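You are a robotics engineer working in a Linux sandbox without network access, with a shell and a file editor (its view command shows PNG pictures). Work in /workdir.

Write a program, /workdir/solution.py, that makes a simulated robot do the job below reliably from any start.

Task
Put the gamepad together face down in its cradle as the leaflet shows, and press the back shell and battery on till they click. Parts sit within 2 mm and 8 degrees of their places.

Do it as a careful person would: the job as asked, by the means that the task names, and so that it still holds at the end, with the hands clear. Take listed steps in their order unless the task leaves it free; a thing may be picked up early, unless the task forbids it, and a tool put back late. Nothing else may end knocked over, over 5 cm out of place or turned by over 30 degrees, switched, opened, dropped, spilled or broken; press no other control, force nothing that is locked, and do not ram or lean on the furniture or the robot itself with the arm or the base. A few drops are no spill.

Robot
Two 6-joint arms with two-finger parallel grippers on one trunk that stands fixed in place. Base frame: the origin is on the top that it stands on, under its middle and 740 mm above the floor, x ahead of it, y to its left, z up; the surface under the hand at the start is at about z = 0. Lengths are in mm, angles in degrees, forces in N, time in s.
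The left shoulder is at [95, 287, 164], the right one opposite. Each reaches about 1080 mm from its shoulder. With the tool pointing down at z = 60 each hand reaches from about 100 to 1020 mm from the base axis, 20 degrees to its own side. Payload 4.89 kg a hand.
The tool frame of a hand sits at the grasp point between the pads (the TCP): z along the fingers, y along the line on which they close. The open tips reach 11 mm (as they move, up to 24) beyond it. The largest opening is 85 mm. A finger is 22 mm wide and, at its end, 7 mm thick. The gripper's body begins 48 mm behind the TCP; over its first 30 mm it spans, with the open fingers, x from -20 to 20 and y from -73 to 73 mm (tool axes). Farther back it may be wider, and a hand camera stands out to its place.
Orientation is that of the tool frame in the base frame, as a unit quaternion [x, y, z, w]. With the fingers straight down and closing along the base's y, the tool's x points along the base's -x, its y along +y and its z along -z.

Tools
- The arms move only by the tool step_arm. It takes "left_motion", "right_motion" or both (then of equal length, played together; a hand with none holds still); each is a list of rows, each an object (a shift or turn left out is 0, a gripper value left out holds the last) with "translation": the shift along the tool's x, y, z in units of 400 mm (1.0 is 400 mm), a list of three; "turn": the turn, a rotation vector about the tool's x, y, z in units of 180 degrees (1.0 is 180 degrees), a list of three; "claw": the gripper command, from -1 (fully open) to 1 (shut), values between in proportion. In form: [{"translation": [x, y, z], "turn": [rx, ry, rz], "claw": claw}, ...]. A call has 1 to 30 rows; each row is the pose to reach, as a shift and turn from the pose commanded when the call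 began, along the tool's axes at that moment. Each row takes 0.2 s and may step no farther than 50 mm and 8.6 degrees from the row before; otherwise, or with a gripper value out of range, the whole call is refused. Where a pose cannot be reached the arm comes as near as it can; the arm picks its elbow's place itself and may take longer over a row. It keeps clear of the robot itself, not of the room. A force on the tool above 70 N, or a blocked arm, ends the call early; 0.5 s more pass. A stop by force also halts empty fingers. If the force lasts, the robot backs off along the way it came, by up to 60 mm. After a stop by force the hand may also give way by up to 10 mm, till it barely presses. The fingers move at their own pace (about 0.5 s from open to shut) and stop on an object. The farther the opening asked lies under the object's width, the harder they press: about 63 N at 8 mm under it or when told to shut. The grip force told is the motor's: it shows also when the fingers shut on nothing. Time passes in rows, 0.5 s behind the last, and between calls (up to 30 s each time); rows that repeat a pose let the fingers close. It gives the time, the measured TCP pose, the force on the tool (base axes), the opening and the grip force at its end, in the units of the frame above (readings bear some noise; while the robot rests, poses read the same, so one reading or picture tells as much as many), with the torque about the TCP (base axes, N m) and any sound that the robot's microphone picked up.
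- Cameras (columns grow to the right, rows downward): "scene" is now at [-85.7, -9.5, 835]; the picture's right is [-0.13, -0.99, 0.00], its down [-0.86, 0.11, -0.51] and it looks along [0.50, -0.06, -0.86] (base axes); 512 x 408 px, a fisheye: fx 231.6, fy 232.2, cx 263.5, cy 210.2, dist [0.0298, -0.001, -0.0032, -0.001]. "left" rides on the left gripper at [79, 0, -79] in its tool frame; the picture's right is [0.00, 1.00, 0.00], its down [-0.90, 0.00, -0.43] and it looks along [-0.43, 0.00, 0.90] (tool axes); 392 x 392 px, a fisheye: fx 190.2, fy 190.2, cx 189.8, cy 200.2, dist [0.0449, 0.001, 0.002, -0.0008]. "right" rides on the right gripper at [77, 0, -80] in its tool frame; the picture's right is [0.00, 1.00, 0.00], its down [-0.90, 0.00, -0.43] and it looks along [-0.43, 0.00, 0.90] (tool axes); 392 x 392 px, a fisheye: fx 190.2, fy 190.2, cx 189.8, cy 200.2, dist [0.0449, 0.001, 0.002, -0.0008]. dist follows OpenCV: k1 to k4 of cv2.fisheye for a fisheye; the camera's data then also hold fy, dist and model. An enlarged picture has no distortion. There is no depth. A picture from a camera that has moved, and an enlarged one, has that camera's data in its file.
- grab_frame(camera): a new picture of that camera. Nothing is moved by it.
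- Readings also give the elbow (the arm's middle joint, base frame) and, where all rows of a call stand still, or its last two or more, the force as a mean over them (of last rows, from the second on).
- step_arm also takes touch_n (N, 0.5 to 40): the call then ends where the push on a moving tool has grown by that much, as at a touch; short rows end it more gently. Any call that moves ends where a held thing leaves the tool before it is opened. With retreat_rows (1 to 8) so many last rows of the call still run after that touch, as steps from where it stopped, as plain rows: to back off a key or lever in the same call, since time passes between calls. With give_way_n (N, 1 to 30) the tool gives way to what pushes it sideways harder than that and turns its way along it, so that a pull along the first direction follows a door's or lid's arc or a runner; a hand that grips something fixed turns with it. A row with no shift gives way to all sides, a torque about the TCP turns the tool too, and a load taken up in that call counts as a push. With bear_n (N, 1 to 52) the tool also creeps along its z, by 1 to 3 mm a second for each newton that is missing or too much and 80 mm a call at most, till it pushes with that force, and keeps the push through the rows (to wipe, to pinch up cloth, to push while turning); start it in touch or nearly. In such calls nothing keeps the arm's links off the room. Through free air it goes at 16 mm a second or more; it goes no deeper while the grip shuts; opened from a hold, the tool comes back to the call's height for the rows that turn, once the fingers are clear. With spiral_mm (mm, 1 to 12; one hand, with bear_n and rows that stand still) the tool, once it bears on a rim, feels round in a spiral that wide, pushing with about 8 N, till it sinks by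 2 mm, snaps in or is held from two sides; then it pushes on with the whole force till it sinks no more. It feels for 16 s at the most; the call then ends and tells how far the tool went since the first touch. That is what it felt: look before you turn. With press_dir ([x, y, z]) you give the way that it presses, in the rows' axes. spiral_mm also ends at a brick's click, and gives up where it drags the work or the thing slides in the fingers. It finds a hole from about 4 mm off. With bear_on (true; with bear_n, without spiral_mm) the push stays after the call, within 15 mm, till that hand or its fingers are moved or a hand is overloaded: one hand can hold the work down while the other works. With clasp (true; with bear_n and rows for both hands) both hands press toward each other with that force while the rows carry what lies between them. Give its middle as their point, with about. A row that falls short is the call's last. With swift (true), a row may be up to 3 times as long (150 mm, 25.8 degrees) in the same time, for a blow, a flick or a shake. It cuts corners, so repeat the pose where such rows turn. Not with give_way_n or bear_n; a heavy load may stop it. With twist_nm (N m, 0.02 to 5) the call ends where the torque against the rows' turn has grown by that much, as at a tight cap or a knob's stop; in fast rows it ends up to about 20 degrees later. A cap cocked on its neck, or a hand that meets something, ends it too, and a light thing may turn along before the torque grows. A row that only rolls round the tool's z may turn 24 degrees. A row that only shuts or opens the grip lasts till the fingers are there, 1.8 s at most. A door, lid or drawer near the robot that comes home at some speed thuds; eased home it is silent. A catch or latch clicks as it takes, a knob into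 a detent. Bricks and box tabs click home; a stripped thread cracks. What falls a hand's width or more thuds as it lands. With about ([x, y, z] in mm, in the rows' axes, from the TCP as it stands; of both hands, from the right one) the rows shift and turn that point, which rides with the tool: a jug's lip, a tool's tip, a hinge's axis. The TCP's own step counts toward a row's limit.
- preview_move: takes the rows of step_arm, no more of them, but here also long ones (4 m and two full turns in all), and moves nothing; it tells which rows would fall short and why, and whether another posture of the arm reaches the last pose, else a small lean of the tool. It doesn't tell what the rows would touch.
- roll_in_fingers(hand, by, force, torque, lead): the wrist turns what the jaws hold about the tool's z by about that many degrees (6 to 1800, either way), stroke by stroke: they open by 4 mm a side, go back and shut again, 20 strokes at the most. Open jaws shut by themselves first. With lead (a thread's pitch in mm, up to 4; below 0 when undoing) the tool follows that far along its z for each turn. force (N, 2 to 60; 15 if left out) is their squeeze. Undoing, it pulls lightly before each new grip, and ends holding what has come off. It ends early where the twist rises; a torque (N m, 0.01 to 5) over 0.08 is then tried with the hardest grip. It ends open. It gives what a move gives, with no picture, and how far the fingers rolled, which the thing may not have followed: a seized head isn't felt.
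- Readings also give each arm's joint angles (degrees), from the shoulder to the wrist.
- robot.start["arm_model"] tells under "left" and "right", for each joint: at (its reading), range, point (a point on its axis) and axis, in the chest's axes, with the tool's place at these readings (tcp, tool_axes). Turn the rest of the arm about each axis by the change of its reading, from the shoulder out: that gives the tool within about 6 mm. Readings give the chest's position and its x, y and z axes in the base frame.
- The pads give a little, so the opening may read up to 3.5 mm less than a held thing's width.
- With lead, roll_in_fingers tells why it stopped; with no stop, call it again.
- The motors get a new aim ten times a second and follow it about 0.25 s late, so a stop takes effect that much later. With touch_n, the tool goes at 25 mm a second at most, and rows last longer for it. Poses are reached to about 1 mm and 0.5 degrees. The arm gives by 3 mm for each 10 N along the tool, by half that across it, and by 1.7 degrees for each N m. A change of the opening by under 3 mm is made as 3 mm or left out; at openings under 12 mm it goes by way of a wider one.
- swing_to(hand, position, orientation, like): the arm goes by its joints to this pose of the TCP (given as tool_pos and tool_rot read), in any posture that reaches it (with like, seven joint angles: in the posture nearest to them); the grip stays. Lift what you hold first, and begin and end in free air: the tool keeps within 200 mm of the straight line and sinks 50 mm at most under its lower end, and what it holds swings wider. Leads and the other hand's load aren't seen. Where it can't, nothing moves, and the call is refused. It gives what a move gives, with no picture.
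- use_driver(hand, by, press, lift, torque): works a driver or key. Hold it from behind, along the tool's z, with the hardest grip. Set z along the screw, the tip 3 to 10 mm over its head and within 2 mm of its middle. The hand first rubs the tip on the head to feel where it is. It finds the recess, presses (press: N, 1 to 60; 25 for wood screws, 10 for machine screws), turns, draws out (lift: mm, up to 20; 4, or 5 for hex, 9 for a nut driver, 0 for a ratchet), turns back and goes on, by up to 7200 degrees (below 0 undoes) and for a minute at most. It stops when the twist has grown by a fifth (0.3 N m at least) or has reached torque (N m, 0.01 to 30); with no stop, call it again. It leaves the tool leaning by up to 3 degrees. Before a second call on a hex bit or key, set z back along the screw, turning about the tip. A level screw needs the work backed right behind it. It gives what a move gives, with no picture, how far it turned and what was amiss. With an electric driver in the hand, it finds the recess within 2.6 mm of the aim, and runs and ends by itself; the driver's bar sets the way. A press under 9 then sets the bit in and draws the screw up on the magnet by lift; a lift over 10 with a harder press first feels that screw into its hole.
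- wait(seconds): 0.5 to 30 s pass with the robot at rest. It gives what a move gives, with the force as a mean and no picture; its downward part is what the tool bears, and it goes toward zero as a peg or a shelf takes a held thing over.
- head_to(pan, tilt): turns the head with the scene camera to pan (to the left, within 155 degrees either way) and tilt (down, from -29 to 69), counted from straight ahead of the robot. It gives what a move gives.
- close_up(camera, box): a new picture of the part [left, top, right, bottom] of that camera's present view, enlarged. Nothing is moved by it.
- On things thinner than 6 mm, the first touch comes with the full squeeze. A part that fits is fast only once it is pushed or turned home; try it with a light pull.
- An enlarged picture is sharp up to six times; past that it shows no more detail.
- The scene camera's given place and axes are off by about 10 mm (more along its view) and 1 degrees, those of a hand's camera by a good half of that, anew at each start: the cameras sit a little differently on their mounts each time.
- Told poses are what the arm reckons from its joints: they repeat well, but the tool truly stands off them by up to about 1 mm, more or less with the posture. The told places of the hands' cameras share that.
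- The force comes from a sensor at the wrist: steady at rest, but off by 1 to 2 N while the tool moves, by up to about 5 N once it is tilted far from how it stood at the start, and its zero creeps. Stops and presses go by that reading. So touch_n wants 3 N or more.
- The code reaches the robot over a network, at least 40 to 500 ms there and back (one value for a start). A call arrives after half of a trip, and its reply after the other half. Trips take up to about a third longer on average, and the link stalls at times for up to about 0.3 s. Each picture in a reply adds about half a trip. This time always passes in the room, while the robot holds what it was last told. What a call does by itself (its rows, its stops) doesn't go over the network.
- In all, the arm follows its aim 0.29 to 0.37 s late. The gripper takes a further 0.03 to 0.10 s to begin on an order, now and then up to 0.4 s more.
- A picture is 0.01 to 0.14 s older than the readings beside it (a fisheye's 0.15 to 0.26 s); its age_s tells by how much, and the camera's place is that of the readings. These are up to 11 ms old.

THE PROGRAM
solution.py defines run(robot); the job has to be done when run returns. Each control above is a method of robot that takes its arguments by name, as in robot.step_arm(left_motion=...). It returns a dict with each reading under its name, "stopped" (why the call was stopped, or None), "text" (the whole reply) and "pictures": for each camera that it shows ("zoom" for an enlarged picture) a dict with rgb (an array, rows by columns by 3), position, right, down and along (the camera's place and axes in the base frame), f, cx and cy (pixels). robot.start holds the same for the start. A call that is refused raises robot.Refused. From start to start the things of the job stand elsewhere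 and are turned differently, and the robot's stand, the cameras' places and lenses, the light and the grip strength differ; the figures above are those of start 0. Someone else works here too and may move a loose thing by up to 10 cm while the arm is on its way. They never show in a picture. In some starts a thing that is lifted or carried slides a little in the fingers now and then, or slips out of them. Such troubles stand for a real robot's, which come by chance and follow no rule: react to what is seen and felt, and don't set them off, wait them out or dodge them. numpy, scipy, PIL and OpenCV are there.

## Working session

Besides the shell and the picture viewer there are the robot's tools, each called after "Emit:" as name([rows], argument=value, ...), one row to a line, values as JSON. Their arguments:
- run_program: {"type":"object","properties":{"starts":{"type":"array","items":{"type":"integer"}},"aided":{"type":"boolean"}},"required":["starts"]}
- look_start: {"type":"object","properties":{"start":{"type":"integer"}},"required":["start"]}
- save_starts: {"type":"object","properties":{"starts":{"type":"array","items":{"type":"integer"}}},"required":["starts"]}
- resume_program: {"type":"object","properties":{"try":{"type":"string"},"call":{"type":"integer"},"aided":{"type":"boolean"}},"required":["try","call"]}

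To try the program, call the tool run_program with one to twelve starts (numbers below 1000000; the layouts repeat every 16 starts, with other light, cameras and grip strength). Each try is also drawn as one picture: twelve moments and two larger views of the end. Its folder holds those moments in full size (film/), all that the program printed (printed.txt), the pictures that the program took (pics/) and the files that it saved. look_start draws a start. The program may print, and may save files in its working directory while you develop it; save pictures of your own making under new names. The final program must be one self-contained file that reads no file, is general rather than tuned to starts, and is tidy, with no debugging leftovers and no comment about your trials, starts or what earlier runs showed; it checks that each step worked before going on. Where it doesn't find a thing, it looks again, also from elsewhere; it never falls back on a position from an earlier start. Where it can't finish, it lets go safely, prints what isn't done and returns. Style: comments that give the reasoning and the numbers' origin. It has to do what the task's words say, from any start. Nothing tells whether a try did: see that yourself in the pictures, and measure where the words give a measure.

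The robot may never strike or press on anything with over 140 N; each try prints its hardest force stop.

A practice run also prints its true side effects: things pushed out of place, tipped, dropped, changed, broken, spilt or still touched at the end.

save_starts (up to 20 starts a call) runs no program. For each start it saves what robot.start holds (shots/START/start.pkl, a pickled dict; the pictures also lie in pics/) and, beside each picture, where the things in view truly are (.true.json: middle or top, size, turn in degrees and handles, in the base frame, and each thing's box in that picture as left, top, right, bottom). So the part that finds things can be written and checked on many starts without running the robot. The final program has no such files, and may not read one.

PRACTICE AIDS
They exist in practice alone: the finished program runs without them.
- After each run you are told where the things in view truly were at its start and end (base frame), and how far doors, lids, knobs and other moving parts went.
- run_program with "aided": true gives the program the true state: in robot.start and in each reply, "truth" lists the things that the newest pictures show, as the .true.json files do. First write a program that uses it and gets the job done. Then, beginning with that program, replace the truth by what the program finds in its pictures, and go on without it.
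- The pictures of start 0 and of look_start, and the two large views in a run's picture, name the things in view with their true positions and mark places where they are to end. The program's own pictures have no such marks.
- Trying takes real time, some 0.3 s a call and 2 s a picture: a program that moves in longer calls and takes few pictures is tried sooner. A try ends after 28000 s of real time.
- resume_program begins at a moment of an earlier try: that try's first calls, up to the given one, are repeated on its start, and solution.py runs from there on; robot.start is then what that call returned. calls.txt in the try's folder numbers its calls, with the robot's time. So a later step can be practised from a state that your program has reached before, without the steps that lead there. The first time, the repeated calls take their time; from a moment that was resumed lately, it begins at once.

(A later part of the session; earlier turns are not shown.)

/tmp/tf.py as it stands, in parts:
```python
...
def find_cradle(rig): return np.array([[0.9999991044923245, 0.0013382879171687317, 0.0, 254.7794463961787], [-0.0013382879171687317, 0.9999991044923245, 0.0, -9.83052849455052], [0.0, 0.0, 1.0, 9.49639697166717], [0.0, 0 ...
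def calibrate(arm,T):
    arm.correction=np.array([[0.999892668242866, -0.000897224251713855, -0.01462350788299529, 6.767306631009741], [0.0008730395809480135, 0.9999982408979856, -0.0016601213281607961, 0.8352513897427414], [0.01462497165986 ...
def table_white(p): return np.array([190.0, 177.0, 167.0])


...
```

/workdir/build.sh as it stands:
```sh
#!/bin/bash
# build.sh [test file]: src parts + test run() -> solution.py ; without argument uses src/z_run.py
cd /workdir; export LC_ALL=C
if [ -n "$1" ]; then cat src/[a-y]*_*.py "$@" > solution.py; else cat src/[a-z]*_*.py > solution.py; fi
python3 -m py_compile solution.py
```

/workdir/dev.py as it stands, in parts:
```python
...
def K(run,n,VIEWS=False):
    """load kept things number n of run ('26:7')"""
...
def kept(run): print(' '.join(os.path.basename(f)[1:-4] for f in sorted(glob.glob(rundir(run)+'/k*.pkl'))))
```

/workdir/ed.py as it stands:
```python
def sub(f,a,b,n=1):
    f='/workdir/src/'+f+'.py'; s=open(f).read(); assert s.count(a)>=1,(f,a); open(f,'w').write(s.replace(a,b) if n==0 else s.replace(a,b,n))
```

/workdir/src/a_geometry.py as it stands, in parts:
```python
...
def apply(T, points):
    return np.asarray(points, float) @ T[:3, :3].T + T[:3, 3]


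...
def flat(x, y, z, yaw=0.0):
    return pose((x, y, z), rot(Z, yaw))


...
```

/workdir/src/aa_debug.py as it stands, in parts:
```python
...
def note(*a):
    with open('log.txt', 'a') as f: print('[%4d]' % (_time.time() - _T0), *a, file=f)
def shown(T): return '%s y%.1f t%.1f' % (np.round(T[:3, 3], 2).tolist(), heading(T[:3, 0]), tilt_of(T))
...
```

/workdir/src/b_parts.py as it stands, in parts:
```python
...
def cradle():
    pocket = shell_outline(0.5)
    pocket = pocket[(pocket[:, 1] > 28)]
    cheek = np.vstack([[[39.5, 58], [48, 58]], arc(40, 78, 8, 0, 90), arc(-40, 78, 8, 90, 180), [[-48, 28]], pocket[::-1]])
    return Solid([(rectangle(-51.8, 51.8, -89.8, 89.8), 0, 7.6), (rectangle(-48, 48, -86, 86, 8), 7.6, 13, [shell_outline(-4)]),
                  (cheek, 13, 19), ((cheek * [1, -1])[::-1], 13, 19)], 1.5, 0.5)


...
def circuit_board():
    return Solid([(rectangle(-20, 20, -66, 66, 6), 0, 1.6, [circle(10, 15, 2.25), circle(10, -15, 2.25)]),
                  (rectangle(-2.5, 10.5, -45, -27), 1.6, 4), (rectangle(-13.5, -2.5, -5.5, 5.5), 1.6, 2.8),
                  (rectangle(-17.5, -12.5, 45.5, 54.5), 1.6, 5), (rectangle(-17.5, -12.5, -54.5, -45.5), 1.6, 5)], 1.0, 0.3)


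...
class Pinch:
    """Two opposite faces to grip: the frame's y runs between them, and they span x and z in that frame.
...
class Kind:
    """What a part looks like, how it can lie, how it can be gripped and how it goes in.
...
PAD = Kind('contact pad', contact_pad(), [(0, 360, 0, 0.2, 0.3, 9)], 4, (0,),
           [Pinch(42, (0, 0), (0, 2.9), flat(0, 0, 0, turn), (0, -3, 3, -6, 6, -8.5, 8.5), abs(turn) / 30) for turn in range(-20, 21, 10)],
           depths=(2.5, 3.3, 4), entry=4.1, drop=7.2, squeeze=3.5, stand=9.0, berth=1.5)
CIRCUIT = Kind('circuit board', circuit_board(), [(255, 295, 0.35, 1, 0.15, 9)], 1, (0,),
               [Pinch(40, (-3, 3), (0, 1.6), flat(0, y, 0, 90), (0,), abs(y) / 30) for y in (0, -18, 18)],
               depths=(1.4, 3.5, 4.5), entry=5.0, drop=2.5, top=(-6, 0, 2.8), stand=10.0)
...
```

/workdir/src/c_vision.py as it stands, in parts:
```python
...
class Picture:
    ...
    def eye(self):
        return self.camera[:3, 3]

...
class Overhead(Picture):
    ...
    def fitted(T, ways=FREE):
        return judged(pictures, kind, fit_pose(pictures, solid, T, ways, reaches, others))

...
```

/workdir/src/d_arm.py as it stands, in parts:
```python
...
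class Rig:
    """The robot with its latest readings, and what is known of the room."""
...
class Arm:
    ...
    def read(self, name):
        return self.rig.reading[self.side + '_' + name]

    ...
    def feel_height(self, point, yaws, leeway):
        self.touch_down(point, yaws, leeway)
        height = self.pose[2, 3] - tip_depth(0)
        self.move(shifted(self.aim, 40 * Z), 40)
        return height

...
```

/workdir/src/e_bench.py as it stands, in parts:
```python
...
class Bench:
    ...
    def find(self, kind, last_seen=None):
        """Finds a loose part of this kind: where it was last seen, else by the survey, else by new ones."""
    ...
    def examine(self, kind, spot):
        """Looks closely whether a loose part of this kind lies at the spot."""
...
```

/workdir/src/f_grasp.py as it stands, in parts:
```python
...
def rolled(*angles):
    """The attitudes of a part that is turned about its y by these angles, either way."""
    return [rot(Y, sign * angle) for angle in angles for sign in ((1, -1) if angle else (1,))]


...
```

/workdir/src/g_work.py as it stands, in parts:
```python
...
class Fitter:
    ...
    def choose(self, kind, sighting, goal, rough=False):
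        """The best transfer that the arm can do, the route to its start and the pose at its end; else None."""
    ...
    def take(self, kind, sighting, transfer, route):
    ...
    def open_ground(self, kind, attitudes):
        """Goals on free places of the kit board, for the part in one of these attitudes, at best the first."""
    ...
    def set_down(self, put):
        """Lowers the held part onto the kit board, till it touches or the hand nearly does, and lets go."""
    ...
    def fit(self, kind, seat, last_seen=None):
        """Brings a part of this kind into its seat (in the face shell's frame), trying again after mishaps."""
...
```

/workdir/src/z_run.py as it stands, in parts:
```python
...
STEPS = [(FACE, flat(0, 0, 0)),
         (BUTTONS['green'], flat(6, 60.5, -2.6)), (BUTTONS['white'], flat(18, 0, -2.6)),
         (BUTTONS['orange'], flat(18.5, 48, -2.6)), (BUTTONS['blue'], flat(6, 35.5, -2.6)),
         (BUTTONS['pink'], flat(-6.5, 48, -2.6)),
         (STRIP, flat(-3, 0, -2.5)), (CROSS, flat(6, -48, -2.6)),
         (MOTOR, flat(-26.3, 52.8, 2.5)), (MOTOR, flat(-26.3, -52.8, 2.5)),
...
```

Emit:
run_program(starts=[70,75,52,33])

```text
start 70: the program ran to its end; ended at 463 s after 283 calls; force stops 0; side effects: none; picture: runs/048_start70/film.png
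truly, at the start (base frame, mm): gamepad face shell middle [432.0, 110.0, 23.0], turned -95.0 degrees; cross key middle [58.0, -110.0, 6.0], turned 174.0 degrees; orange gamepad button middle [190.0, 228.0, 6.0], turned 105.0 degrees; green gamepad button middle [352.0, 116.0, 16.0], turned -127.0 degrees; pink gamepad button middle [218.0, 128.0, 16.0], turned 88.0 degrees; white gamepad button middle [338.0, 184.0, 16.0], turned -170.0 degrees; menu key strip middle [295.0, 138.0, 16.0], turned 98.0 degrees; shoulder key middle [277.0, 205.0, 5.0], turned -166.0 degrees; small vibration motor middle [169.0, 153.0, 9.0], turned 139.0 degrees; small vibration motor middle [264.0, 154.0, 19.0], turned 110.0 degrees; rubber contact pad middle [228.0, -245.0, 21.0], turned -90.0 degrees; rubber contact pad middle [228.0, -310.0, 21.0], turned -90.0 degrees; gamepad circuit board middle [300.0, -310.0, 23.0], turned -90.0 degrees; gamepad back shell middle [395.0, -310.0, 19.0], turned -90.0 degrees; clip-on battery middle [442.0, -85.0, 17.0], turned -173.0 degrees; fuses case middle [667.0, 242.0, 32.0], turned -92.0 degrees
truly, at the end (base frame, mm): gamepad face shell middle [432.0, 110.0, 23.0], turned -95.0 degrees; cross key middle [58.0, -110.0, 6.0], turned 174.0 degrees; orange gamepad button middle [190.0, 228.0, 6.0], turned 105.0 degrees; green gamepad button middle [352.0, 116.0, 16.0], turned -127.0 degrees; pink gamepad button middle [218.0, 128.0, 16.0], turned 88.0 degrees; blue gamepad button middle [115.0, 51.0, 6.0], turned 175.0 degrees; white gamepad button middle [338.0, 184.0, 16.0], turned -170.0 degrees; menu key strip middle [295.0, 138.0, 16.0], turned 98.0 degrees; shoulder key middle [277.0, 205.0, 5.0], turned -166.0 degrees; shoulder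 key middle [56.0, 97.0, 5.0], turned -133.0 degrees; small vibration motor middle [169.0, 153.0, 9.0], turned 139.0 degrees; small vibration motor middle [264.0, 154.0, 19.0], turned 110.0 degrees; rubber contact pad middle [365.0, -35.0, 12.0], turned 180.0 degrees; rubber contact pad middle [228.0, -310.0, 21.0], turned -90.0 degrees; gamepad circuit board middle [245.0, 55.0, 13.0], turned -90.0 degrees; gamepad back shell middle [395.0, -310.0, 19.0], turned -90.0 degrees
0 [227.91, -244.76, 19.22] y90.0 t0.0
1 [364.99, -35.67, 9.3] y-0.1 t0.0
2 [364.39, -35.08, 9.3] y-0.1 t0.0
3 [365.09, -34.75, 9.3] y0.1 t0.0
4 [364.95, -34.31, 9.3] y0.1 t0.0
5 [300.16, -309.64, 19.81] y0.1 t0.0
6 [244.54, 55.4, 9.3] y0.2 t0.0
trouble the circuit board is not held as meant
7 [244.57, 55.46, 9.3] y0.2 t0.0
trouble the circuit board is not held as meant
8 [244.94, 55.58, 9.3] y0.2 t0.0
no choice

start 75: the program ran to its end; ended at 434 s after 284 calls; force stops 0; side effects: none; picture: runs/048_start75/film.png
truly, at the start (base frame, mm): gamepad face shell middle [402.0, 126.0, 26.0], turned -79.0 degrees; cross key middle [240.0, 209.0, 16.0], turned -97.0 degrees; orange gamepad button middle [121.0, -68.0, 6.0], turned -82.0 degrees; green gamepad button middle [118.0, 115.0, 6.0], turned 48.0 degrees; pink gamepad button middle [341.0, 268.0, 6.0], turned -57.0 degrees; blue gamepad button middle [176.0, 88.0, 6.0], turned 158.0 degrees; white gamepad button middle [300.0, 70.0, 16.0], turned 65.0 degrees; menu key strip middle [117.0, 214.0, 6.0], turned 104.0 degrees; shoulder key middle [201.0, 264.0, 5.0], turned 30.0 degrees; shoulder key middle [179.0, 215.0, 11.0], turned -2.0 degrees; small vibration motor middle [340.0, 228.0, 19.0], turned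 -178.0 degrees; small vibration motor middle [155.0, 279.0, 9.0], turned -6.0 degrees; rubber contact pad middle [228.0, -195.0, 21.0], turned -90.0 degrees; rubber contact pad middle [228.0, -260.0, 21.0], turned -90.0 degrees; gamepad circuit board middle [300.0, -260.0, 23.0], turned -90.0 degrees; gamepad back shell middle [395.0, -260.0, 19.0], turned -90.0 degrees
truly, at the end (base frame, mm): gamepad face shell middle [402.0, 126.0, 26.0], turned -79.0 degrees; cross key middle [240.0, 209.0, 16.0], turned -97.0 degrees; orange gamepad button middle [121.0, -68.0, 6.0], turned -82.0 degrees; green gamepad button middle [118.0, 115.0, 6.0], turned 48.0 degrees; pink gamepad button middle [341.0, 268.0, 6.0], turned -57.0 degrees; blue gamepad button middle [176.0, 88.0, 6.0], turned 158.0 degrees; white gamepad button middle [300.0, 70.0, 16.0], turned 65.0 degrees; menu key strip middle [117.0, 214.0, 6.0], turned 104.0 degrees; shoulder key middle [201.0, 264.0, 5.0], turned 30.0 degrees; shoulder key middle [179.0, 215.0, 11.0], turned -2.0 degrees; small vibration motor middle [340.0, 228.0, 19.0], turned -178.0 degrees; small vibration motor middle [155.0, 279.0, 9.0], turned -6.0 degrees; rubber contact pad middle [228.0, -195.0, 21.0], turned -90.0 degrees; rubber contact pad middle [365.0, -15.0, 12.0], turned -90.0 degrees; gamepad circuit board middle [245.0, 105.0, 13.0], turned -90.0 degrees; gamepad back shell middle [395.0, -260.0, 19.0], turned -90.0 degrees
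0 [227.37, -259.49, 18.61] y89.9 t0.0
1 [363.79, -14.72, 9.0] y-0.2 t0.0
2 [363.89, -14.7, 9.0] y0.1 t0.0
trouble the contact pad is not held as meant
3 [363.16, -14.62, 9.0] y89.8 t0.0
4 [364.43, -13.68, 9.0] y-0.5 t0.0
5 [299.28, -259.5, 19.35] y-0.1 t0.0
6 [245.09, 105.26, 9.0] y-0.0 t0.0
trouble the circuit board is not held as meant
7 [244.98, 105.05, 9.0] y-0.0 t0.0
trouble the circuit board is not held as meant
8 [244.91, 105.17, 9.0] y0.1 t0.0
no choice

start 52: the program ran to its end; ended at 498 s after 294 calls; force stops 0; side effects: none; picture: runs/048_start52/film.png
truly, at the start (base frame, mm): gamepad face shell middle [390.0, 295.0, 26.0], turned -90.0 degrees; cross key middle [237.0, 223.0, 16.0], turned -122.0 degrees; orange gamepad button middle [140.0, 121.0, 6.0], turned 73.0 degrees; green gamepad button middle [233.0, 401.0, 7.0], turned 167.0 degrees; pink gamepad button middle [364.0, 404.0, 6.0], turned -15.0 degrees; blue gamepad button middle [132.0, 197.0, 6.0], turned -100.0 degrees; shoulder key middle [271.0, 352.0, 15.0], turned -90.0 degrees; small vibration motor middle [165.0, 315.0, 9.0], turned -92.0 degrees; small vibration motor middle [176.0, 275.0, 9.0], turned 83.0 degrees; rubber contact pad middle [228.0, -45.0, 21.0], turned -90.0 degrees; rubber contact pad middle [228.0, -110.0, 21.0], turned -90.0 degrees; gamepad circuit board middle [300.0, -110.0, 23.0], turned -90.0 degrees; gamepad back shell middle [395.0, -110.0, 19.0], turned -90.0 degrees; clip-on battery middle [422.0, 35.0, 17.0], turned 82.0 degrees; gamepad leaflet middle [614.0, 75.0, 133.0], turned -90.0 degrees; duster middle [299.0, 535.0, 23.0], its own corners [[287.0, 623.0, 25.0], [280.0, 537.0, 5.0], [260.0, 479.0, 10.0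], [378.0, 536.0, 6.0]], 19% lying open
truly, at the end (base frame, mm): gamepad face shell middle [390.0, 295.0, 26.0], turned -90.0 degrees; cross key middle [237.0, 223.0, 16.0], turned -122.0 degrees; orange gamepad button middle [140.0, 121.0, 6.0], turned 73.0 degrees; green gamepad button middle [233.0, 401.0, 7.0], turned 167.0 degrees; pink gamepad button middle [364.0, 404.0, 6.0], turned -15.0 degrees; blue gamepad button middle [132.0, 197.0, 6.0], turned -100.0 degrees; menu key strip middle [14.0, 163.0, 6.0], turned -17.0 degrees; shoulder key middle [68.0, 129.0, 5.0], turned 97.0 degrees; shoulder key middle [271.0, 352.0, 15.0], turned -90.0 degrees; small vibration motor middle [165.0, 315.0, 9.0], turned -92.0 degrees; small vibration motor middle [176.0, 275.0, 9.0], turned 83.0 degrees; rubber contact pad middle [365.0, 89.0, 12.0], turned -180.0 degrees; rubber contact pad middle [228.0, -110.0, 21.0], turned -90.0 degrees; gamepad circuit board middle [410.0, 150.0, 13.0], turned -90.0 degrees; gamepad back shell middle [395.0, -110.0, 19.0], turned -90.0 degrees; clip-on battery middle [422.0, 35.0, 17.0], turned 82.0 degrees
0 [228.03, -44.69, 19.36] y-0.1 t0.0
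1 [365.08, 88.9, 9.5] y89.9 t0.0
trouble stopped in row 8 (right hand): the held thing left the tool; the commanded pose is now the measured one
2 [364.99, 89.58, 9.5] y89.7 t0.0
3 [364.56, 88.86, 9.5] y89.7 t0.0
4 [365.02, 90.12, 9.5] y0.3 t0.0
5 [299.9, -110.34, 19.9] y-0.1 t0.0
6 [410.04, 149.56, 9.5] y-0.0 t0.0
trouble the circuit board is not held as meant
7 [410.08, 149.65, 9.5] y-0.0 t0.0
trouble the circuit board is not held as meant
8 [409.91, 149.75, 9.5] y-0.2 t0.0
no choice
trouble the fingers found nothing to touch

start 33: the program ran to its end; ended at 506 s after 284 calls; force stops 0; side effects: none; picture: runs/048_start33/film.png
truly, at the start (base frame, mm): gamepad face shell middle [390.0, 95.0, 26.0], turned -90.0 degrees; cross key middle [297.0, 201.0, 11.0], turned -65.0 degrees; orange gamepad button middle [134.0, -105.0, 6.0], turned -6.0 degrees; pink gamepad button middle [268.0, 155.0, 16.0], turned -30.0 degrees; blue gamepad button middle [206.0, 178.0, 16.0], turned 63.0 degrees; menu key strip middle [180.0, 106.0, 5.0], turned -100.0 degrees; shoulder key middle [82.0, 195.0, 5.0], turned -26.0 degrees; shoulder key middle [350.0, 203.0, 5.0], turned -147.0 degrees; small vibration motor middle [123.0, 85.0, 9.0], turned 58.0 degrees; small vibration motor middle [177.0, -166.0, 9.0], turned 79.0 degrees; rubber contact pad middle [228.0, -245.0, 21.0], turned -90.0 degrees; rubber contact pad middle [228.0, -310.0, 21.0], turned -90.0 degrees; gamepad circuit board middle [300.0, -310.0, 23.0], turned -90.0 degrees; gamepad back shell middle [407.0, -300.0, 19.0], turned -91.0 degrees; clip-on battery middle [356.0, -120.0, 17.0], turned -34.0 degrees; hinges case middle [657.0, -615.0, 32.0], turned -95.0 degrees
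truly, at the end (base frame, mm): gamepad face shell middle [390.0, 95.0, 26.0], turned -90.0 degrees; cross key middle [297.0, 201.0, 11.0], turned -65.0 degrees; orange gamepad button middle [134.0, -105.0, 6.0], turned -6.0 degrees; green gamepad button middle [99.0, -73.0, 6.0], turned 156.0 degrees; pink gamepad button middle [268.0, 155.0, 16.0], turned -30.0 degrees; blue gamepad button middle [206.0, 178.0, 16.0], turned 63.0 degrees; white gamepad button middle [49.0, 108.0, 6.0], turned -17.0 degrees; menu key strip middle [180.0, 106.0, 5.0], turned -100.0 degrees; shoulder key middle [82.0, 195.0, 5.0], turned -26.0 degrees; shoulder key middle [350.0, 203.0, 5.0], turned -147.0 degrees; small vibration motor middle [123.0, 85.0, 9.0], turned 58.0 degrees; small vibration motor middle [177.0, -166.0, 9.0], turned 79.0 degrees; rubber contact pad middle [379.0, -50.0, 12.0], turned -180.0 degrees; rubber contact pad middle [228.0, -310.0, 21.0], turned -90.0 degrees; gamepad circuit board middle [245.0, 55.0, 13.0], turned -90.0 degrees; gamepad back shell middle [407.0, -300.0, 19.0], turned -91.0 degrees
0 [227.61, -244.75, 18.82] y-0.1 t0.0
1 [379.0, -49.77, 9.2] y-0.0 t0.0
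2 [379.16, -49.17, 9.2] y89.9 t0.0
3 [379.15, -50.17, 9.2] y89.8 t0.0
4 [379.51, -49.18, 9.2] y90.1 t0.0
5 [299.32, -309.92, 19.15] y-0.1 t0.0
6 [243.98, 55.58, 9.2] y-0.0 t0.0
trouble the circuit board is not held as meant
7 [243.9, 55.65, 9.2] y-0.1 t0.0
trouble the circuit board is not held as meant
8 [244.06, 55.68, 9.2] y-0.1 t0.0
no choice
```

```bash
cd /workdir && for d in $(ls -d runs/* | tail -4); do echo $d; grep "down \|closed\|STOP" $d/log.txt | cut -c1-80; done
```

```text
runs/048_start33
[ 134] down [-0.03 -0.11  0.1 ] 0.43 [ 0.5 -0.3  0.2] None
[ 137] closed 38.4 6.9 [ 0.4 -0.4  0.5]
[ 188] down [0.4  0.33 0.19] 0.12 [ 0.6 -0.2  0.4] None
[ 191] closed 39.3 4.0 [ 0.9 -0.2  1.5]
[ 245] down [ 0.3  -0.18 -0.11] 0.20 [0.4 0.  0.3] None
[ 250] closed 38.4 6.9 [ 0.1 -0.8  3.2]
[ 305] down [ 0.54  0.12 -0.01] 0.26 [0.8 0.2 0.3] None
[ 308] closed 39.3 4.4 [ 0.5 -0.4  1.5]
[ 366] down [0.08 0.16 0.39] 0.23 [ 1.2 -0.6  0.5] None
[ 370] closed 38.4 6.4 [ 1.1 -0.3  0. ]
[ 458] down [ 0.23 -0.15 -0.33] 0.08 [ 0.7 -0.3  0. ] None
[ 461] closed 39.9 16.2 [ 1.1 -0.4  0.2]
[ 508] down [-0.38  0.14 -0.55] 0.26 [1.  0.1 0.4] None
[ 511] closed 37.2 0.0 [ 0.5 -0.5  2.9]
[ 540] down [0.1  0.09 0.15] 0.35 [ 0.8 -0.1  0.4] None
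[ 544] closed 37.2 0.3 [ 0.3 -0.9  5.2]
runs/048_start52
[ 140] down [-0.35  0.1   0.22] 0.35 [0.  0.2 0.3] None
[ 143] closed 38.0 6.4 [0.1 0.2 1.5]
[ 194] down [-0.13 -0.15 -0.01] 0.44 [-0.2  0.4  0.5] None
[ 197] closed 38.0 6.5 [0.  0.2 1. ]
[ 201] STOP stopped in row 8 (right hand): the held thing left the tool; the com
[ 255] down [-0.02  0.31 -0.21] 0.37 [0.1 0.3 0.8] None
[ 258] closed 39.1 2.9 [-0.2  0.6  2.1]
[ 317] down [0.32 0.23 0.19] 0.38 [0.5 0.  0.4] None
[ 321] closed 39.1 3.8 [-0.3 -0.2  1.9]
[ 383] down [ 0.13  0.16 -0.21] 0.15 [0.1 0.7 0.5] None
[ 387] closed 37.6 7.7 [-0.4 -0.1  2.9]
[ 475] down [-0.16  0.2  -0.19] 0.14 [0.3 0.2 0.6] None
[ 478] closed 39.9 17.9 [0.  0.2 0.4]
[ 521] down [-0.05 -0.31 -0.05] 0.25 [0.2 0.3 0.4] None
[ 525] closed 37.2 0.9 [-0.6  0.4  3.5]
[ 555] down [-0.04 -0.02 -0.05] 0.19 [0.4 0.9 0.7] None
[ 571] closed 37.2 0.6 [0.2 0.2 4. ]
runs/048_start70
[ 117] down [0.3  0.27 0.05] 0.28 [-0.1 -0.1 -0.4] None
[ 119] STOP stopped in row 2 (right hand): the held thing left the tool; the com
[ 119] closed 39.1 3.5 [ 0.3 -0.3 -0.6]
[ 164] down [-0.11  0.07  0.39] 0.21 [-0.3  0.4  0. ] None
[ 170] closed 38.8 5.8 [-0.2 -0.3 -0.3]
[ 217] down [0.42 0.   0.09] 0.47 [ 0.4  0.  -0.5] None
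[ 220] closed 39.4 3.1 [0.6 0.4 0.3]
[ 271] down [ 0.39 -0.4  -0.11] 0.18 [-0.2  0.5 -0.4] None
[ 274] closed 39.1 3.1 [-0.1  0.5  0.6]
[ 326] down [-0.21  0.21 -0.21] 0.17 [-0.1  0.  -0.2] None
[ 329] closed 39.1 3.8 [-0.9 -0.3  0.7]
[ 430] down [0.17 0.01 0.14] 0.25 [-0.1  0.2  0.2] None
[ 432] closed 40.1 20.1 [ 0.5 -0.2  0. ]
[ 475] down [ 0.17  0.39 -0.15] 0.13 [-0.1  0.6  0.4] None
[ 487] closed 37.1 0.1 [-0.6  0.   3.2]
[ 513] down [ 0.04  0.38 -0.15] 0.31 [-0.1  0.5 -0.7] None
[ 516] closed 37.1 0.1 [-0.9 -0.7  4.9]
runs/048_start75
[ 121] down [-0.27 -0.44  0.28] 0.16 [0.5 0.7 0.6] None
[ 123] closed 38.4 5.4 [0.3 0.8 0.1]
[ 169] down [-0.38 -0.05 -0.31] 0.18 [0.3 0.3 0.1] None
[ 171] closed 39.3 4.4 [-0.3  0.3  1.5]
[ 221] down [-0.21 -0.04  0.09] 0.12 [ 0.7  0.3 -0.1] None
[ 227] STOP stopped in row 2 (right hand): the held thing left the tool; the com
[ 227] closed 39.6 0.1 [1.3 0.1 1.6]
[ 256] down [ 0.34 -0.3  -0.01] 0.16 [1.  1.2 0. ] None
[ 261] closed 39.6 3.3 [0.2 0.3 2.3]
[ 316] down [ 0.16 -0.04 -0.21] 0.17 [ 1.   0.7 -0.7] None
[ 319] closed 39.3 3.2 [0.7 0.8 1.3]
[ 401] down [-0.1  -0.06  0.22] 0.29 [0.4 0.5 0.1] None
[ 404] closed 40.0 16.4 [ 1.1  1.1 -0.6]
[ 451] down [ 0.1  -0.06 -0.45] 0.21 [0.2 1.3 0.7] None
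[ 453] closed 36.7 0.0 [0.2 0.6 3.1]
[ 479] down [ 0.29  0.13 -0.15] 0.08 [-0.2  0.7 -0.1] None
[ 482] closed 37.2 0.0 [-0.5  0.   4.4]
```

```bash
cd /workdir && cat from.sh t_from.py; tail -22 runs/048_start70/calls.txt; tail -8 runs/048_start70/log.txt | cut -c1-200; ls runs/048_start70/*.pkl | tail -5; grep -h "drag" runs/0[34]*/log.txt | head
```

```text
#!/bin/bash
# from.sh RUN:START STEP : program that goes on at that step, with the calibration of that run (for resume_program)
cd /workdir; (sed '/^def run/,$d' src/z_run.py; echo "FROM = $2"; python3 - "$1" <<'P'
exec(open('dev.py').read())
import sys
f=K(sys.argv[1],int(os.path.basename(sorted(glob.glob(rundir(sys.argv[1])+'/k*_both.pkl'))[0])[1:4]))[0]
print('def find_cradle(rig): return np.array(%r)'%f.bench.cradle.tolist())
print('def calibrate(arm,T):\n    arm.correction=np.array(%r); arm.white[:]=%r; return T'%(f.arm.correction.tolist(),f.arm.white.tolist()))
print('def table_white(p): return np.array(%r)'%f.arm.white.tolist())
P
cat ${3:-t_from.py}) > /tmp/tf.py; ./build.sh /tmp/tf.py


def run(robot):
    np.set_printoptions(suppress=True, precision=2); note('start')
    g = robot.grab_frame(camera='right')['pictures']['right']; robot.start['pictures'] = {'left': g, 'right': g}
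    rig, fitter, done = Rig(robot), None, FROM
    try:
        fitter = Fitter(rig)
        fitter.bench.fitted = [(k.solid, s) for k, s in STEPS[:done]]
        for kind, seat in STEPS[done:]:
            if kind in (PAD, CIRCUIT, BACK) and kind is not STEPS[done - 1][0]:
                fitter.refit_strays(STEPS[:done])
            fitter.fit(kind, seat)
            done += 1
        print('The gamepad is put together; the back shell and the battery have clicked.')
    except MISHAPS as trouble:
        print('Stopped: %s. Not done: %s.' % (trouble, ', '.join(kind.name for kind, _ in STEPS[done:])))
    try:
        if fitter:
            fitter.let_go_safely()
        rig.right.withdraw()
    except MISHAPS as trouble:
        print('The hand could not withdraw: %s.' % trouble)
    note('END', rig.reading['t'])
262 424.4 s step_arm
263 425.7 s step_arm
264 427.3 s step_arm
265 429.4 s step_arm
266 429.6 s preview_move
267 431.8 s step_arm
268 431.9 s close_up
269 432.1 s preview_move
270 434.3 s step_arm
271 434.4 s close_up
272 434.6 s preview_move
273 436.6 s step_arm
274 436.7 s close_up
275 443.6 s preview_move
276 445.8 s step_arm
277 449.7 s step_arm
278 454.5 s step_arm
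279 456.6 s step_arm
280 457.6 s swing_to
281 459.3 s step_arm
282 459.4 s preview_move
283 463.2 s step_arm
  File "solution.py", line 1933, in check_hold
    raise Failed('the %s is not held as meant' % self.held.kind.name)
<run_path>.Failed: the circuit board is not held as meant

[ 530] examine circuit board [245.  55.  12.] -> [244.94, 55.58, 9.6] y0.2 t0.0 support 0.49 inside 0.71 score 0.78
[ 530]   share 0.78 sunk 0.00
[ 531] ##### 8 [244.94, 55.58, 9.3] y0.2 t0.0
[ 548] drag [ 8.63 -5.05  0.    0.    0.    0.  ]
runs/048_start70/k035_choose.pkl
runs/048_start70/k036_choose.pkl
runs/048_start70/k037_choose.pkl
runs/048_start70/k038_choose.pkl
runs/048_start70/k039_choose.pkl
[1007] drag [  0.   4.   0.   0.   0. -30.]
[ 812] drag [ 0.  8.  0.  0.  0. 30.]
[ 928] drag [-8.  8.  0.  0.  0. 60.]
[ 986] drag [-4.  0.  0.  0.  0. 45.]
[1087] drag [ 4.  0.  0.  0.  0. 45.]
[1156] drag [ 4.  0.  0.  0.  0. 45.]
[1791] drag [ 0.  4.  0.  0.  0. 60.]
[ 557] drag [9.86 1.64 0.   0.   0.   0.  ]
[ 878] drag [-8.28  5.61  0.    0.    0.    0.  ]
[1004] drag [ 1.96 -9.81  0.    0.    0.    0.  ]
```

```bash
cd /workdir && cat > from2.sh <<'E'
#!/bin/bash
# from2.sh RUN:START N testfile : like from.sh but takes the Fitter from kept pickle N
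cd /workdir; (sed '/^def run/,$d' src/z_run.py; python3 - "$1" "$2" <<'P'
exec(open('dev.py').read())
import sys
f=K(sys.argv[1],int(sys.argv[2]))[0]
print('def find_cradle(rig): return np.array(%r)'%f.bench.cradle.tolist())
print('def calibrate(arm,T):\n    arm.correction=np.array(%r); arm.white[:]=%r; return T'%(f.arm.correction.tolist(),f.arm.white.tolist()))
print('def table_white(p): return np.array(%r)'%f.arm.white.tolist())
P
cat $3) > /tmp/tf.py; ./build.sh /tmp/tf.py
E
chmod +x from2.sh
cat > t_chip.py <<'E'


def run(robot):
    np.set_printoptions(suppress=True, precision=2); note('start')
    g = robot.grab_frame(camera='right')['pictures']['right']; robot.start['pictures'] = {'left': g, 'right': g}
    rig = Rig(robot); f = Fitter(rig); b = f.bench; arm = f.arm
    s = b.examine(CIRCUIT, np.array([245., 55, 12])); print(shown(s.T))
    for name, p in (('bare', (5, 25, 0)), ('chip', (4, -36, 0)), ('small', (-8, 0, 0)), ('plug', (-15, 50, 0)), ('plug', (-15, -50, 0)), ('ground', (40, 0, 0))):
        print(name, arm.feel_height(apply(s.T, p) + 2 * Z, [0, 30], 6) - s.T[2, 3])
E
./from2.sh 48:70 39 t_chip.py
```

```text
(no output)
```

Emit:
resume_program(try="048_start70", call=283)

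```text
start 70: the program ran to its end; ended at 515 s after 34 calls; force stops 0; side effects: none; picture: runs/049_start70/film.png
truly, at the start (base frame, mm): gamepad face shell middle [432.0, 110.0, 23.0], turned -95.0 degrees; cross key middle [58.0, -110.0, 6.0], turned 174.0 degrees; orange gamepad button middle [190.0, 228.0, 6.0], turned 105.0 degrees; green gamepad button middle [352.0, 116.0, 16.0], turned -127.0 degrees; pink gamepad button middle [218.0, 128.0, 16.0], turned 88.0 degrees; white gamepad button middle [338.0, 184.0, 16.0], turned -170.0 degrees; menu key strip middle [295.0, 138.0, 16.0], turned 98.0 degrees; shoulder key middle [277.0, 205.0, 5.0], turned -166.0 degrees; small vibration motor middle [169.0, 153.0, 9.0], turned 139.0 degrees; small vibration motor middle [264.0, 154.0, 19.0], turned 110.0 degrees; rubber contact pad middle [228.0, -245.0, 21.0], turned -90.0 degrees; rubber contact pad middle [228.0, -310.0, 21.0], turned -90.0 degrees; gamepad circuit board middle [300.0, -310.0, 23.0], turned -90.0 degrees; gamepad back shell middle [395.0, -310.0, 19.0], turned -90.0 degrees; clip-on battery middle [442.0, -85.0, 17.0], turned -173.0 degrees; fuses case middle [667.0, 242.0, 32.0], turned -92.0 degrees
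truly, at the end (base frame, mm): gamepad face shell middle [432.0, 110.0, 23.0], turned -95.0 degrees; cross key middle [58.0, -110.0, 6.0], turned 174.0 degrees; orange gamepad button middle [190.0, 228.0, 6.0], turned 105.0 degrees; green gamepad button middle [352.0, 116.0, 16.0], turned -127.0 degrees; pink gamepad button middle [197.0, 168.0, 17.0], turned 72.0 degrees; blue gamepad button middle [115.0, 51.0, 6.0], turned 175.0 degrees; white gamepad button middle [338.0, 184.0, 16.0], turned -170.0 degrees; menu key strip middle [295.0, 138.0, 16.0], turned 98.0 degrees; shoulder key middle [277.0, 205.0, 5.0], turned -166.0 degrees; shoulder key middle [56.0, 97.0, 5.0], turned -133.0 degrees; small vibration motor middle [169.0, 153.0, 9.0], turned 139.0 degrees; small vibration motor middle [264.0, 154.0, 19.0], turned 110.0 degrees; rubber contact pad middle [365.0, -35.0, 12.0], turned 180.0 degrees; rubber contact pad middle [228.0, -310.0, 21.0], turned -90.0 degrees; gamepad circuit board middle [245.0, 55.0, 13.0], turned -90.0 degrees; gamepad back shell middle [395.0, -310.0, 19.0], turned -90.0 degrees
[245.34, 55.31, 9.3] y0.2 t0.0
bare 1.500022577227094
chip 4.000022577227094
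small 1.700022577227097
plug 4.900022577227093
plug 4.900022577227093
ground 2.257722709408938e-05
```

```bash
cd /workdir && python3 - <<'E'
from ed import sub
sub('b_parts', '''    offsets: how far beside the pads' middle they may be held.
    """

    def __init__(self, width, x, z, frame=np.eye(4), offsets=(0, -2.5, 2.5, -5, 5, -7.5, 7.5), cost=0.0):
        self.width, self.frame, self.offsets, self.cost = width, frame, offsets, cost
''', '''    offsets: how far beside the pads' middle they may be held.
    stub: whether they are so low that the finger tips have to stand on the part beside them.
    """

    def __init__(self, width, x, z, frame=np.eye(4), offsets=(0, -2.5, 2.5, -5, 5, -7.5, 7.5), cost=0.0, stub=False):
        self.width, self.frame, self.offsets, self.cost, self.stub = width, frame, offsets, cost, stub
''')
sub('b_parts', '''CIRCUIT = Kind('circuit board', circuit_board(), [(255, 295, 0.35, 1, 0.15, 9)], 1, (0,),
               [Pinch(40, (-3, 3), (0, 1.6), flat(0, y, 0, 90), (0,), abs(y) / 30) for y in (0, -18, 18)],
               depths=(1.4, 3.5, 4.5), entry=5.0, drop=2.5, top=(-6, 0, 2.8), stand=10.0)
''', '''# The tips' round edges ride over a board that lies flat, so it is then taken by its chip or a plug.
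CIRCUIT = Kind('circuit board', circuit_board(), [(255, 295, 0.35, 1, 0.15, 9)], 1, (0,),
               [Pinch(40, (-3, 3), (0, 1.6), flat(0, y, 0, 90), (0,), abs(y) / 30) for y in (0, -18, 18)]
               + [Pinch(13, (-9, 9), (1.6, 4), flat(4, -36, 0, 90), (0,), 3.0, stub=True)]
               + [Pinch(5, (-4.5, 4.5), (1.6, 5), flat(-15, y, 0, 90), (0,), 6.0, stub=True) for y in (50, -50)],
               depths=(2.5, 3.5, 4.5), entry=5.0, drop=2.5, top=(6, 0, 1.6), stand=10.0)
''')
sub('f_grasp', '''        for depth, offset in itertools.product(kind.depths, pinch.offsets):
''', '''        depths, clearance = ([np.ptp(pinch.patch[:, 2]) + 0.4], -0.7) if pinch.stub else (kind.depths, 0.8)
        for depth, offset in itertools.product(depths, pinch.offsets):
''')
sub('f_grasp', "< tip + 0.8)", "< tip + clearance)")
sub('g_work', """        if kind in (PAD, CIRCUIT) and transfer.room < 0.8:
            # A thin part that lies flat""", """        if kind is PAD and transfer.room < 0.8:
            # A pad that lies flat""")
E
cat > t_chip.py <<'E'


def run(robot):
    np.set_printoptions(suppress=True, precision=2); note('start')
    g = robot.grab_frame(camera='right')['pictures']['right']; robot.start['pictures'] = {'left': g, 'right': g}
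    rig = Rig(robot); f = Fitter(rig); b = f.bench; arm = f.arm
    b.fitted = [(k.solid, s) for k, s in STEPS[:14]]
    kind, seat = STEPS[14]
    everything = kind.pinches
    for pinches in (everything[3:4], everything[4:5], everything[5:], everything):
        s = b.find(kind, f.last_seen); f.last_seen = apply(s.T, kind.solid.middle)
        kind.pinches = everything[:3]
        for goal in f.open_ground(kind, rolled(0)):
            choice = f.choose(kind, s, goal)
            if choice:
                t, route, put = choice
                f.take(kind, s, t, route); f.set_down(put); break
        else:
            print('no set-down')
        kind.pinches = pinches
        f.fit(kind, seat, f.last_seen)
        print('fitted', rig.reading['t'])
        b.fitted.pop()
E
./from.sh 41:17 14 t_chip.py; grep "===== circuit" runs/041_start17/log.txt; t=$(grep "===== circuit" runs/041_start17/log.txt | awk '{print $NF}'); awk -v t=$t '$2>=t-0.3 && $2<=t+0.5' runs/041_start17/calls.txt; grep -c "left the tool" runs/041_start17/log.txt
```

```text
[1445] ===== circuit board t 989.9
600 989.9 s step_arm
601 990.0 s close_up
602 990.3 s close_up
0
```

Emit:
resume_program(try="041_start17", call=602)

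```text
start 17: the program crashed; ended at 1591 s after 318 calls; force stops 0; side effects: none; picture: runs/050_start17/film.png
truly, at the start (base frame, mm): gamepad face shell middle [390.0, 95.0, 26.0], turned -90.0 degrees; cross key middle [297.0, 201.0, 11.0], turned -65.0 degrees; pink gamepad button middle [268.0, 155.0, 16.0], turned -30.0 degrees; blue gamepad button middle [206.0, 178.0, 16.0], turned 63.0 degrees; menu key strip middle [180.0, 106.0, 5.0], turned -100.0 degrees; shoulder key middle [82.0, 195.0, 5.0], turned -26.0 degrees; shoulder key middle [350.0, 203.0, 5.0], turned -147.0 degrees; small vibration motor middle [177.0, -166.0, 9.0], turned 79.0 degrees; rubber contact pad middle [228.0, -245.0, 21.0], turned -90.0 degrees; rubber contact pad middle [228.0, -310.0, 21.0], turned -90.0 degrees; gamepad circuit board middle [300.0, -310.0, 23.0], turned -90.0 degrees; gamepad back shell middle [407.0, -300.0, 19.0], turned -91.0 degrees; clip-on battery middle [356.0, -120.0, 17.0], turned -34.0 degrees; fuses case middle [667.0, 242.0, 32.0], turned -92.0 degrees; gamepad leaflet middle [575.0, -163.0, 133.0], turned -92.0 degrees; springs case middle [660.0, 410.0, 32.0], turned -87.0 degrees
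truly, at the end (base frame, mm): gamepad face shell middle [256.0, -110.0, 33.0], turned -90.0 degrees; cross key middle [262.0, -158.0, 26.0], turned 90.0 degrees; orange gamepad button middle [274.0, -62.0, 26.0], turned -101.0 degrees; pink gamepad button middle [249.0, -62.0, 26.0], turned -57.0 degrees; blue gamepad button middle [262.0, -74.0, 26.0], turned 124.0 degrees; white gamepad button middle [274.0, -110.0, 26.0], turned -139.0 degrees; menu key strip middle [252.0, -110.0, 27.0], turned 90.0 degrees; shoulder key middle [293.0, -71.0, 30.0], turned -91.0 degrees; shoulder key middle [293.0, -150.0, 30.0], turned -91.0 degrees; small vibration motor middle [229.0, -58.0, 34.0], turned 132.0 degrees; small vibration motor middle [229.0, -163.0, 34.0], turned -131.0 degrees; rubber contact pad middle [262.0, -158.0, 35.0], turned -179.0 degrees; rubber contact pad middle [262.0, -62.0, 35.0], turned 90.0 degrees; gamepad circuit board middle [381.0, -36.0, 16.0], turned -90.0 degrees; gamepad back shell middle [407.0, -300.0, 19.0], turned -91.0 degrees; clip-on battery middle [356.0, -120.0, 17.0], turned -34.0 degrees
circuit board: the fingers found nothing to touch
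circuit board: the fingers found nothing to touch
circuit board: the fingers found nothing to touch
circuit board: the fingers found nothing to touch
circuit board: the fingers found nothing to touch
circuit board: the fingers found nothing to touch
circuit board: the fingers found nothing to touch
circuit board: the fingers found nothing to touch
circuit board: the fingers found nothing to touch
circuit board: the fingers found nothing to touch
circuit board: the fingers found nothing to touch
circuit board: the fingers found nothing to touch
circuit board: the fingers found nothing to touch
circuit board: the fingers found nothing to touch
circuit board: the fingers found nothing to touch
circuit board: the fingers found nothing to touch
Traceback (most recent call last):
  File "solution.py", line 2378, in run
    f.fit(kind, seat, f.last_seen)
    ~~~~~^^^^^^^^^^^^^^^^^^^^^^^^^
  File "solution.py", line 2315, in fit
    raise Failed('the %s could not be put in' % kind.name)
<run_path>.Failed: the circuit board could not be put in
```

```bash
cd /workdir && d=$(ls -d runs/* | tail -1); grep -v "^  " $d/log.txt | cut -c1-150
```

```text
[1002] start
[1038] examine circuit board [ 299. -311.   20.] -> [299.61, -310.62, 19.45] y-0.1 t0.0 support 0.57 inside 0.85 score 0.91
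[1039]   share 0.80 sunk 0.00
[1047] chose False cost 3.7 w 40 lean 0/0 yaw 90/90 refused 0 [ 0.   0.  17.7]
[1051] again [ 0.11  0.98 -0.34] turn 0.3 tilt 0.3 support 0.70 share 0.86 in 0.57
[1055] down [ 0.05 -0.01 -0.13] 0.43 [0.2 0.1 0.3] None
[1058] closed 40.0 20.1 [-0.2  0.2  0.1]
[1073] begin [-0.   -0.06  0.27] [-0.16  0.   -0.  ] [-0.2  0.3 -0.4]
[1078] lower to 0.0: [-0.5   0.    2.47] [ 0.1 -0.7  0.4] stopped in row 11 (right hand): the force on the tool change
[1086] ===== circuit board t 1056.5
[1096] examine circuit board [379. -36.  18.] -> [380.02, -36.23, 11.32] y-1.2 t0.0 support 0.45 inside 0.81 score 0.76
[1097]   share 0.76 sunk 0.00
[1115] drag [-7.41  6.71  0.    0.    0.    0.  ]
[1161] examine circuit board [373. -30.  12.] -> [378.43, -35.75, 10.78] y1.0 t0.0 support 0.42 inside 0.79 score 0.70
[1161]   share 0.62 sunk 0.00
[1184] drag [ 0.71 -9.97  0.    0.    0.    0.  ]
[1244] examine circuit board [379. -46.  12.] -> [379.97, -36.1, 11.56] y-1.3 t0.0 support 0.42 inside 0.80 score 0.72
[1244]   share 0.69 sunk 0.00
[1276] drag [6.17 7.87 0.   0.   0.   0.  ]
[1326] examine circuit board [386. -28.  12.] -> [379.85, -35.19, 12.16] y-0.2 t2.6 support 0.56 inside 0.80 score 0.88
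[1327]   share 0.80 sunk 0.00
[1346] TROUBLE the fingers found nothing to touch
[1362] examine circuit board [380. -35.  15.] -> [379.97, -35.25, 12.34] y179.7 t2.3 support 0.42 inside 0.83 score 0.75
[1363]   share 0.63 sunk 0.00
[1385] drag [ 8.34 -5.52  0.    0.    0.    0.  ]
[1432] examine circuit board [388. -41.  14.] -> [380.41, -35.46, 12.77] y179.7 t2.5 support 0.42 inside 0.79 score 0.74
[1432]   share 0.62 sunk 0.00
[1456] TROUBLE the fingers found nothing to touch
[1475] examine circuit board [380. -36.  15.] -> [380.63, -35.44, 11.89] y-0.2 t2.5 support 0.56 inside 0.83 score 0.89
[1475]   share 0.80 sunk 0.00
[1496] TROUBLE the fingers found nothing to touch
[1514] examine circuit board [381. -36.  15.] -> [380.43, -35.75, 12.36] y-0.2 t2.6 support 0.55 inside 0.83 score 0.88
[1514]   share 0.80 sunk 0.00
[1534] TROUBLE the fingers found nothing to touch
[1549] examine circuit board [380. -36.  15.] -> [380.54, -35.8, 12.01] y-0.2 t2.5 support 0.55 inside 0.83 score 0.88
[1549]   share 0.80 sunk 0.00
[1568] TROUBLE the fingers found nothing to touch
[1582] examine circuit board [381. -36.  15.] -> [380.55, -35.51, 12.02] y-0.2 t2.5 support 0.55 inside 0.83 score 0.88
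[1583]   share 0.80 sunk 0.00
[1603] TROUBLE the fingers found nothing to touch
[1618] examine circuit board [381. -36.  15.] -> [380.37, -35.68, 12.43] y-0.2 t2.5 support 0.55 inside 0.83 score 0.89
[1618]   share 0.79 sunk 0.00
[1640] TROUBLE the fingers found nothing to touch
[1658] examine circuit board [380. -36.  15.] -> [380.47, -35.55, 12.67] y179.7 t2.5 support 0.42 inside 0.83 score 0.75
[1659]   share 0.60 sunk 0.00
[1679] TROUBLE the fingers found nothing to touch
[1697] examine circuit board [381. -36.  14.] -> [380.4, -35.42, 12.64] y179.7 t2.4 support 0.42 inside 0.83 score 0.75
[1697]   share 0.61 sunk 0.00
[1720] TROUBLE the fingers found nothing to touch
[1736] examine circuit board [380. -36.  14.] -> [380.42, -35.71, 12.29] y-0.2 t2.4 support 0.56 inside 0.83 score 0.90
[1736]   share 0.79 sunk 0.00
[1754] TROUBLE the fingers found nothing to touch
[1767] examine circuit board [380. -36.  15.] -> [380.29, -35.55, 12.98] y179.6 t2.1 support 0.42 inside 0.83 score 0.75
[1768]   share 0.60 sunk 0.00
[1787] TROUBLE the fingers found nothing to touch
[1801] examine circuit board [380. -36.  14.] -> [380.36, -35.69, 12.5] y179.7 t2.3 support 0.42 inside 0.83 score 0.76
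[1801]   share 0.62 sunk 0.00
[1816] TROUBLE the fingers found nothing to touch
[1828] examine circuit board [380. -36.  14.] -> [380.57, -35.57, 12.66] y179.7 t2.4 support 0.42 inside 0.83 score 0.75
[1828]   share 0.60 sunk 0.00
[1841] TROUBLE the fingers found nothing to touch
[1854] examine circuit board [381. -36.  14.] -> [380.37, -35.62, 12.4] y-0.2 t2.5 support 0.54 inside 0.83 score 0.88
[1854]   share 0.79 sunk 0.00
[1865] TROUBLE the fingers found nothing to touch
[1876] examine circuit board [380. -36.  15.] -> [380.43, -35.59, 12.39] y-0.2 t2.5 support 0.54 inside 0.83 score 0.88
[1876]   share 0.80 sunk 0.00
[1887] TROUBLE the fingers found nothing to touch
[1899] examine circuit board [380. -36.  15.] -> [380.66, -35.53, 12.33] y179.7 t2.4 support 0.43 inside 0.83 score 0.76
[1899]   share 0.62 sunk 0.00
[1910] TROUBLE the fingers found nothing to touch
```

```bash
cd /workdir && for f in runs/0[34]*/log.txt; do grep -q "drag" $f && { echo $f; grep -B4 -A3 " drag " $f | grep "drag\|examine" | cut -c1-140; }; done 2>/dev/null | head -70; python3 -c "
exec(open('dev.py').read()); kept('50')" | cut -c1-400
```

```text
runs/032_start1/log.txt
[ 995] examine shoulder key [349. 204.   5.] -> [350.05, 203.8, 0.27] y-57.1 t0.6 support 0.45 inside 0.85 score 0.79
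[1007] drag [  0.   4.   0.   0.   0. -30.]
[1025] examine shoulder key [350. 208.   5.] -> [349.44, 207.3, 0.37] y-73.1 t1.0 support 0.44 inside 0.72 score 0.73
runs/032_start8/log.txt
[ 800] examine shoulder key [320. 354.   5.] -> [320.43, 353.94, -0.41] y-118.6 t0.3 support 0.52 inside 0.79 score 0.84
[ 812] drag [ 0.  8.  0.  0.  0. 30.]
[ 831] examine shoulder key [320. 362.   5.] -> [320.09, 361.84, -0.18] y-96.3 t1.4 support 0.46 inside 0.81 score 0.79
runs/036_start3/log.txt
[ 913] examine menu strip [228. 407.   5.] -> [223.21, 403.9, 3.02] y27.3 t60.3 support 0.32 inside 0.94 score 0.60
[ 928] drag [-8.  8.  0.  0.  0. 60.]
[ 970] examine menu strip [220. 414.   6.] -> [220.58, 408.57, 3.0] y39.5 t61.0 support 0.28 inside 0.95 score 0.53
[ 986] drag [-4.  0.  0.  0.  0. 45.]
[1028] examine menu strip [221. 412.   6.] -> [219.88, 408.75, 2.27] y40.2 t58.9 support 0.31 inside 0.95 score 0.57
[1066] examine menu strip [224. 412.   5.] -> [219.85, 408.82, 2.45] y40.2 t59.3 support 0.35 inside 0.96 score 0.61
[1087] drag [ 4.  0.  0.  0.  0. 45.]
[1136] examine menu strip [228. 412.   6.] -> [220.35, 405.15, 6.61] y70.0 t88.6 support 0.24 inside 0.94 score 0.51
[1156] drag [ 4.  0.  0.  0.  0. 45.]
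runs/041_start19/log.txt
[1732] examine menu strip [183.  -2.   6.] -> [196.94, -9.57, 0.87] y179.2 t71.3 support 0.21 inside 0.27 score 0.29
[1761] examine menu strip [227. 405.   5.] -> [223.6, 403.47, 1.29] y26.3 t55.8 support 0.29 inside 0.94 score 0.60
[1791] drag [ 0.  4.  0.  0.  0. 60.]
[1832] examine menu strip [228. 410.   5.] -> [223.68, 403.49, 1.7] y27.5 t60.0 support 0.33 inside 0.92 score 0.63
runs/041_start26/log.txt
[ 464] examine white button [272.  -8.  24.] -> [271.33, -9.85, 25.55] y18.1 t34.5 support 0.40 inside 0.99 score 0.45
[ 557] drag [9.86 1.64 0.   0.   0.   0.  ]
[ 604] examine white button [285.  -9.  31.] -> [274.14, -10.79, 23.41] y1.9 t0.0 support 0.39 inside 0.99 score 0.40
[ 769] examine white button [274. -11.  30.] -> [274.33, -10.22, 23.38] y9.8 t0.0 support 0.37 inside 0.96 score 0.36
[ 878] drag [-8.28  5.61  0.    0.    0.    0.  ]
[ 922] examine white button [266.  -5.  30.] -> [272.31, -8.65, 19.8] y-0.4 t0.0 support 0.36 inside 1.00 score 0.36
[1004] drag [ 1.96 -9.81  0.    0.    0.    0.  ]
[1043] examine white button [274. -18.  26.] -> [273.28, -13.0, 19.52] y2.5 t0.0 support 0.43 inside 1.00 score 0.43
[1133] drag [4.69 8.83 0.   0.   0.   0.  ]
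[1169] examine white button [278.  -4.  26.] -> [274.5, -11.06, 19.57] y15.3 t0.0 support 0.47 inside 1.00 score 0.47
runs/048_start33/log.txt
[ 560] examine circuit board [244.  55.  12.] -> [244.06, 55.68, 8.85] y-0.1 t0.0 support 0.47 inside 0.73 score 0.76
[ 577] drag [ 8.65 -5.02  0.    0.    0.    0.  ]
runs/048_start52/log.txt
runs/048_start70/log.txt
[ 530] examine circuit board [245.  55.  12.] -> [244.94, 55.58, 9.6] y0.2 t0.0 support 0.49 inside 0.71 score 0.78
[ 548] drag [ 8.63 -5.05  0.    0.    0.    0.  ]
runs/048_start75/log.txt
[ 495] examine circuit board [245. 104.  11.] -> [244.91, 105.17, 8.71] y0.1 t0.0 support 0.54 inside 0.70 score 0.82
[ 511] drag [ 6.71 -7.42  0.    0.    0.    0.  ]
001_survey 002_examine 003_choose 004_again 005_examine 006_choose 007_choose 008_choose 009_choose 010_choose 011_choose 012_choose 013_choose 014_choose 015_examine 016_choose 017_choose 018_choose 019_choose 020_choose 021_choose 022_choose 023_choose 024_choose 025_examine 026_choose 027_choose 028_choose 029_choose 030_choose 031_choose 032_choose 033_choose 034_choose 035_examine 036_choose 
```

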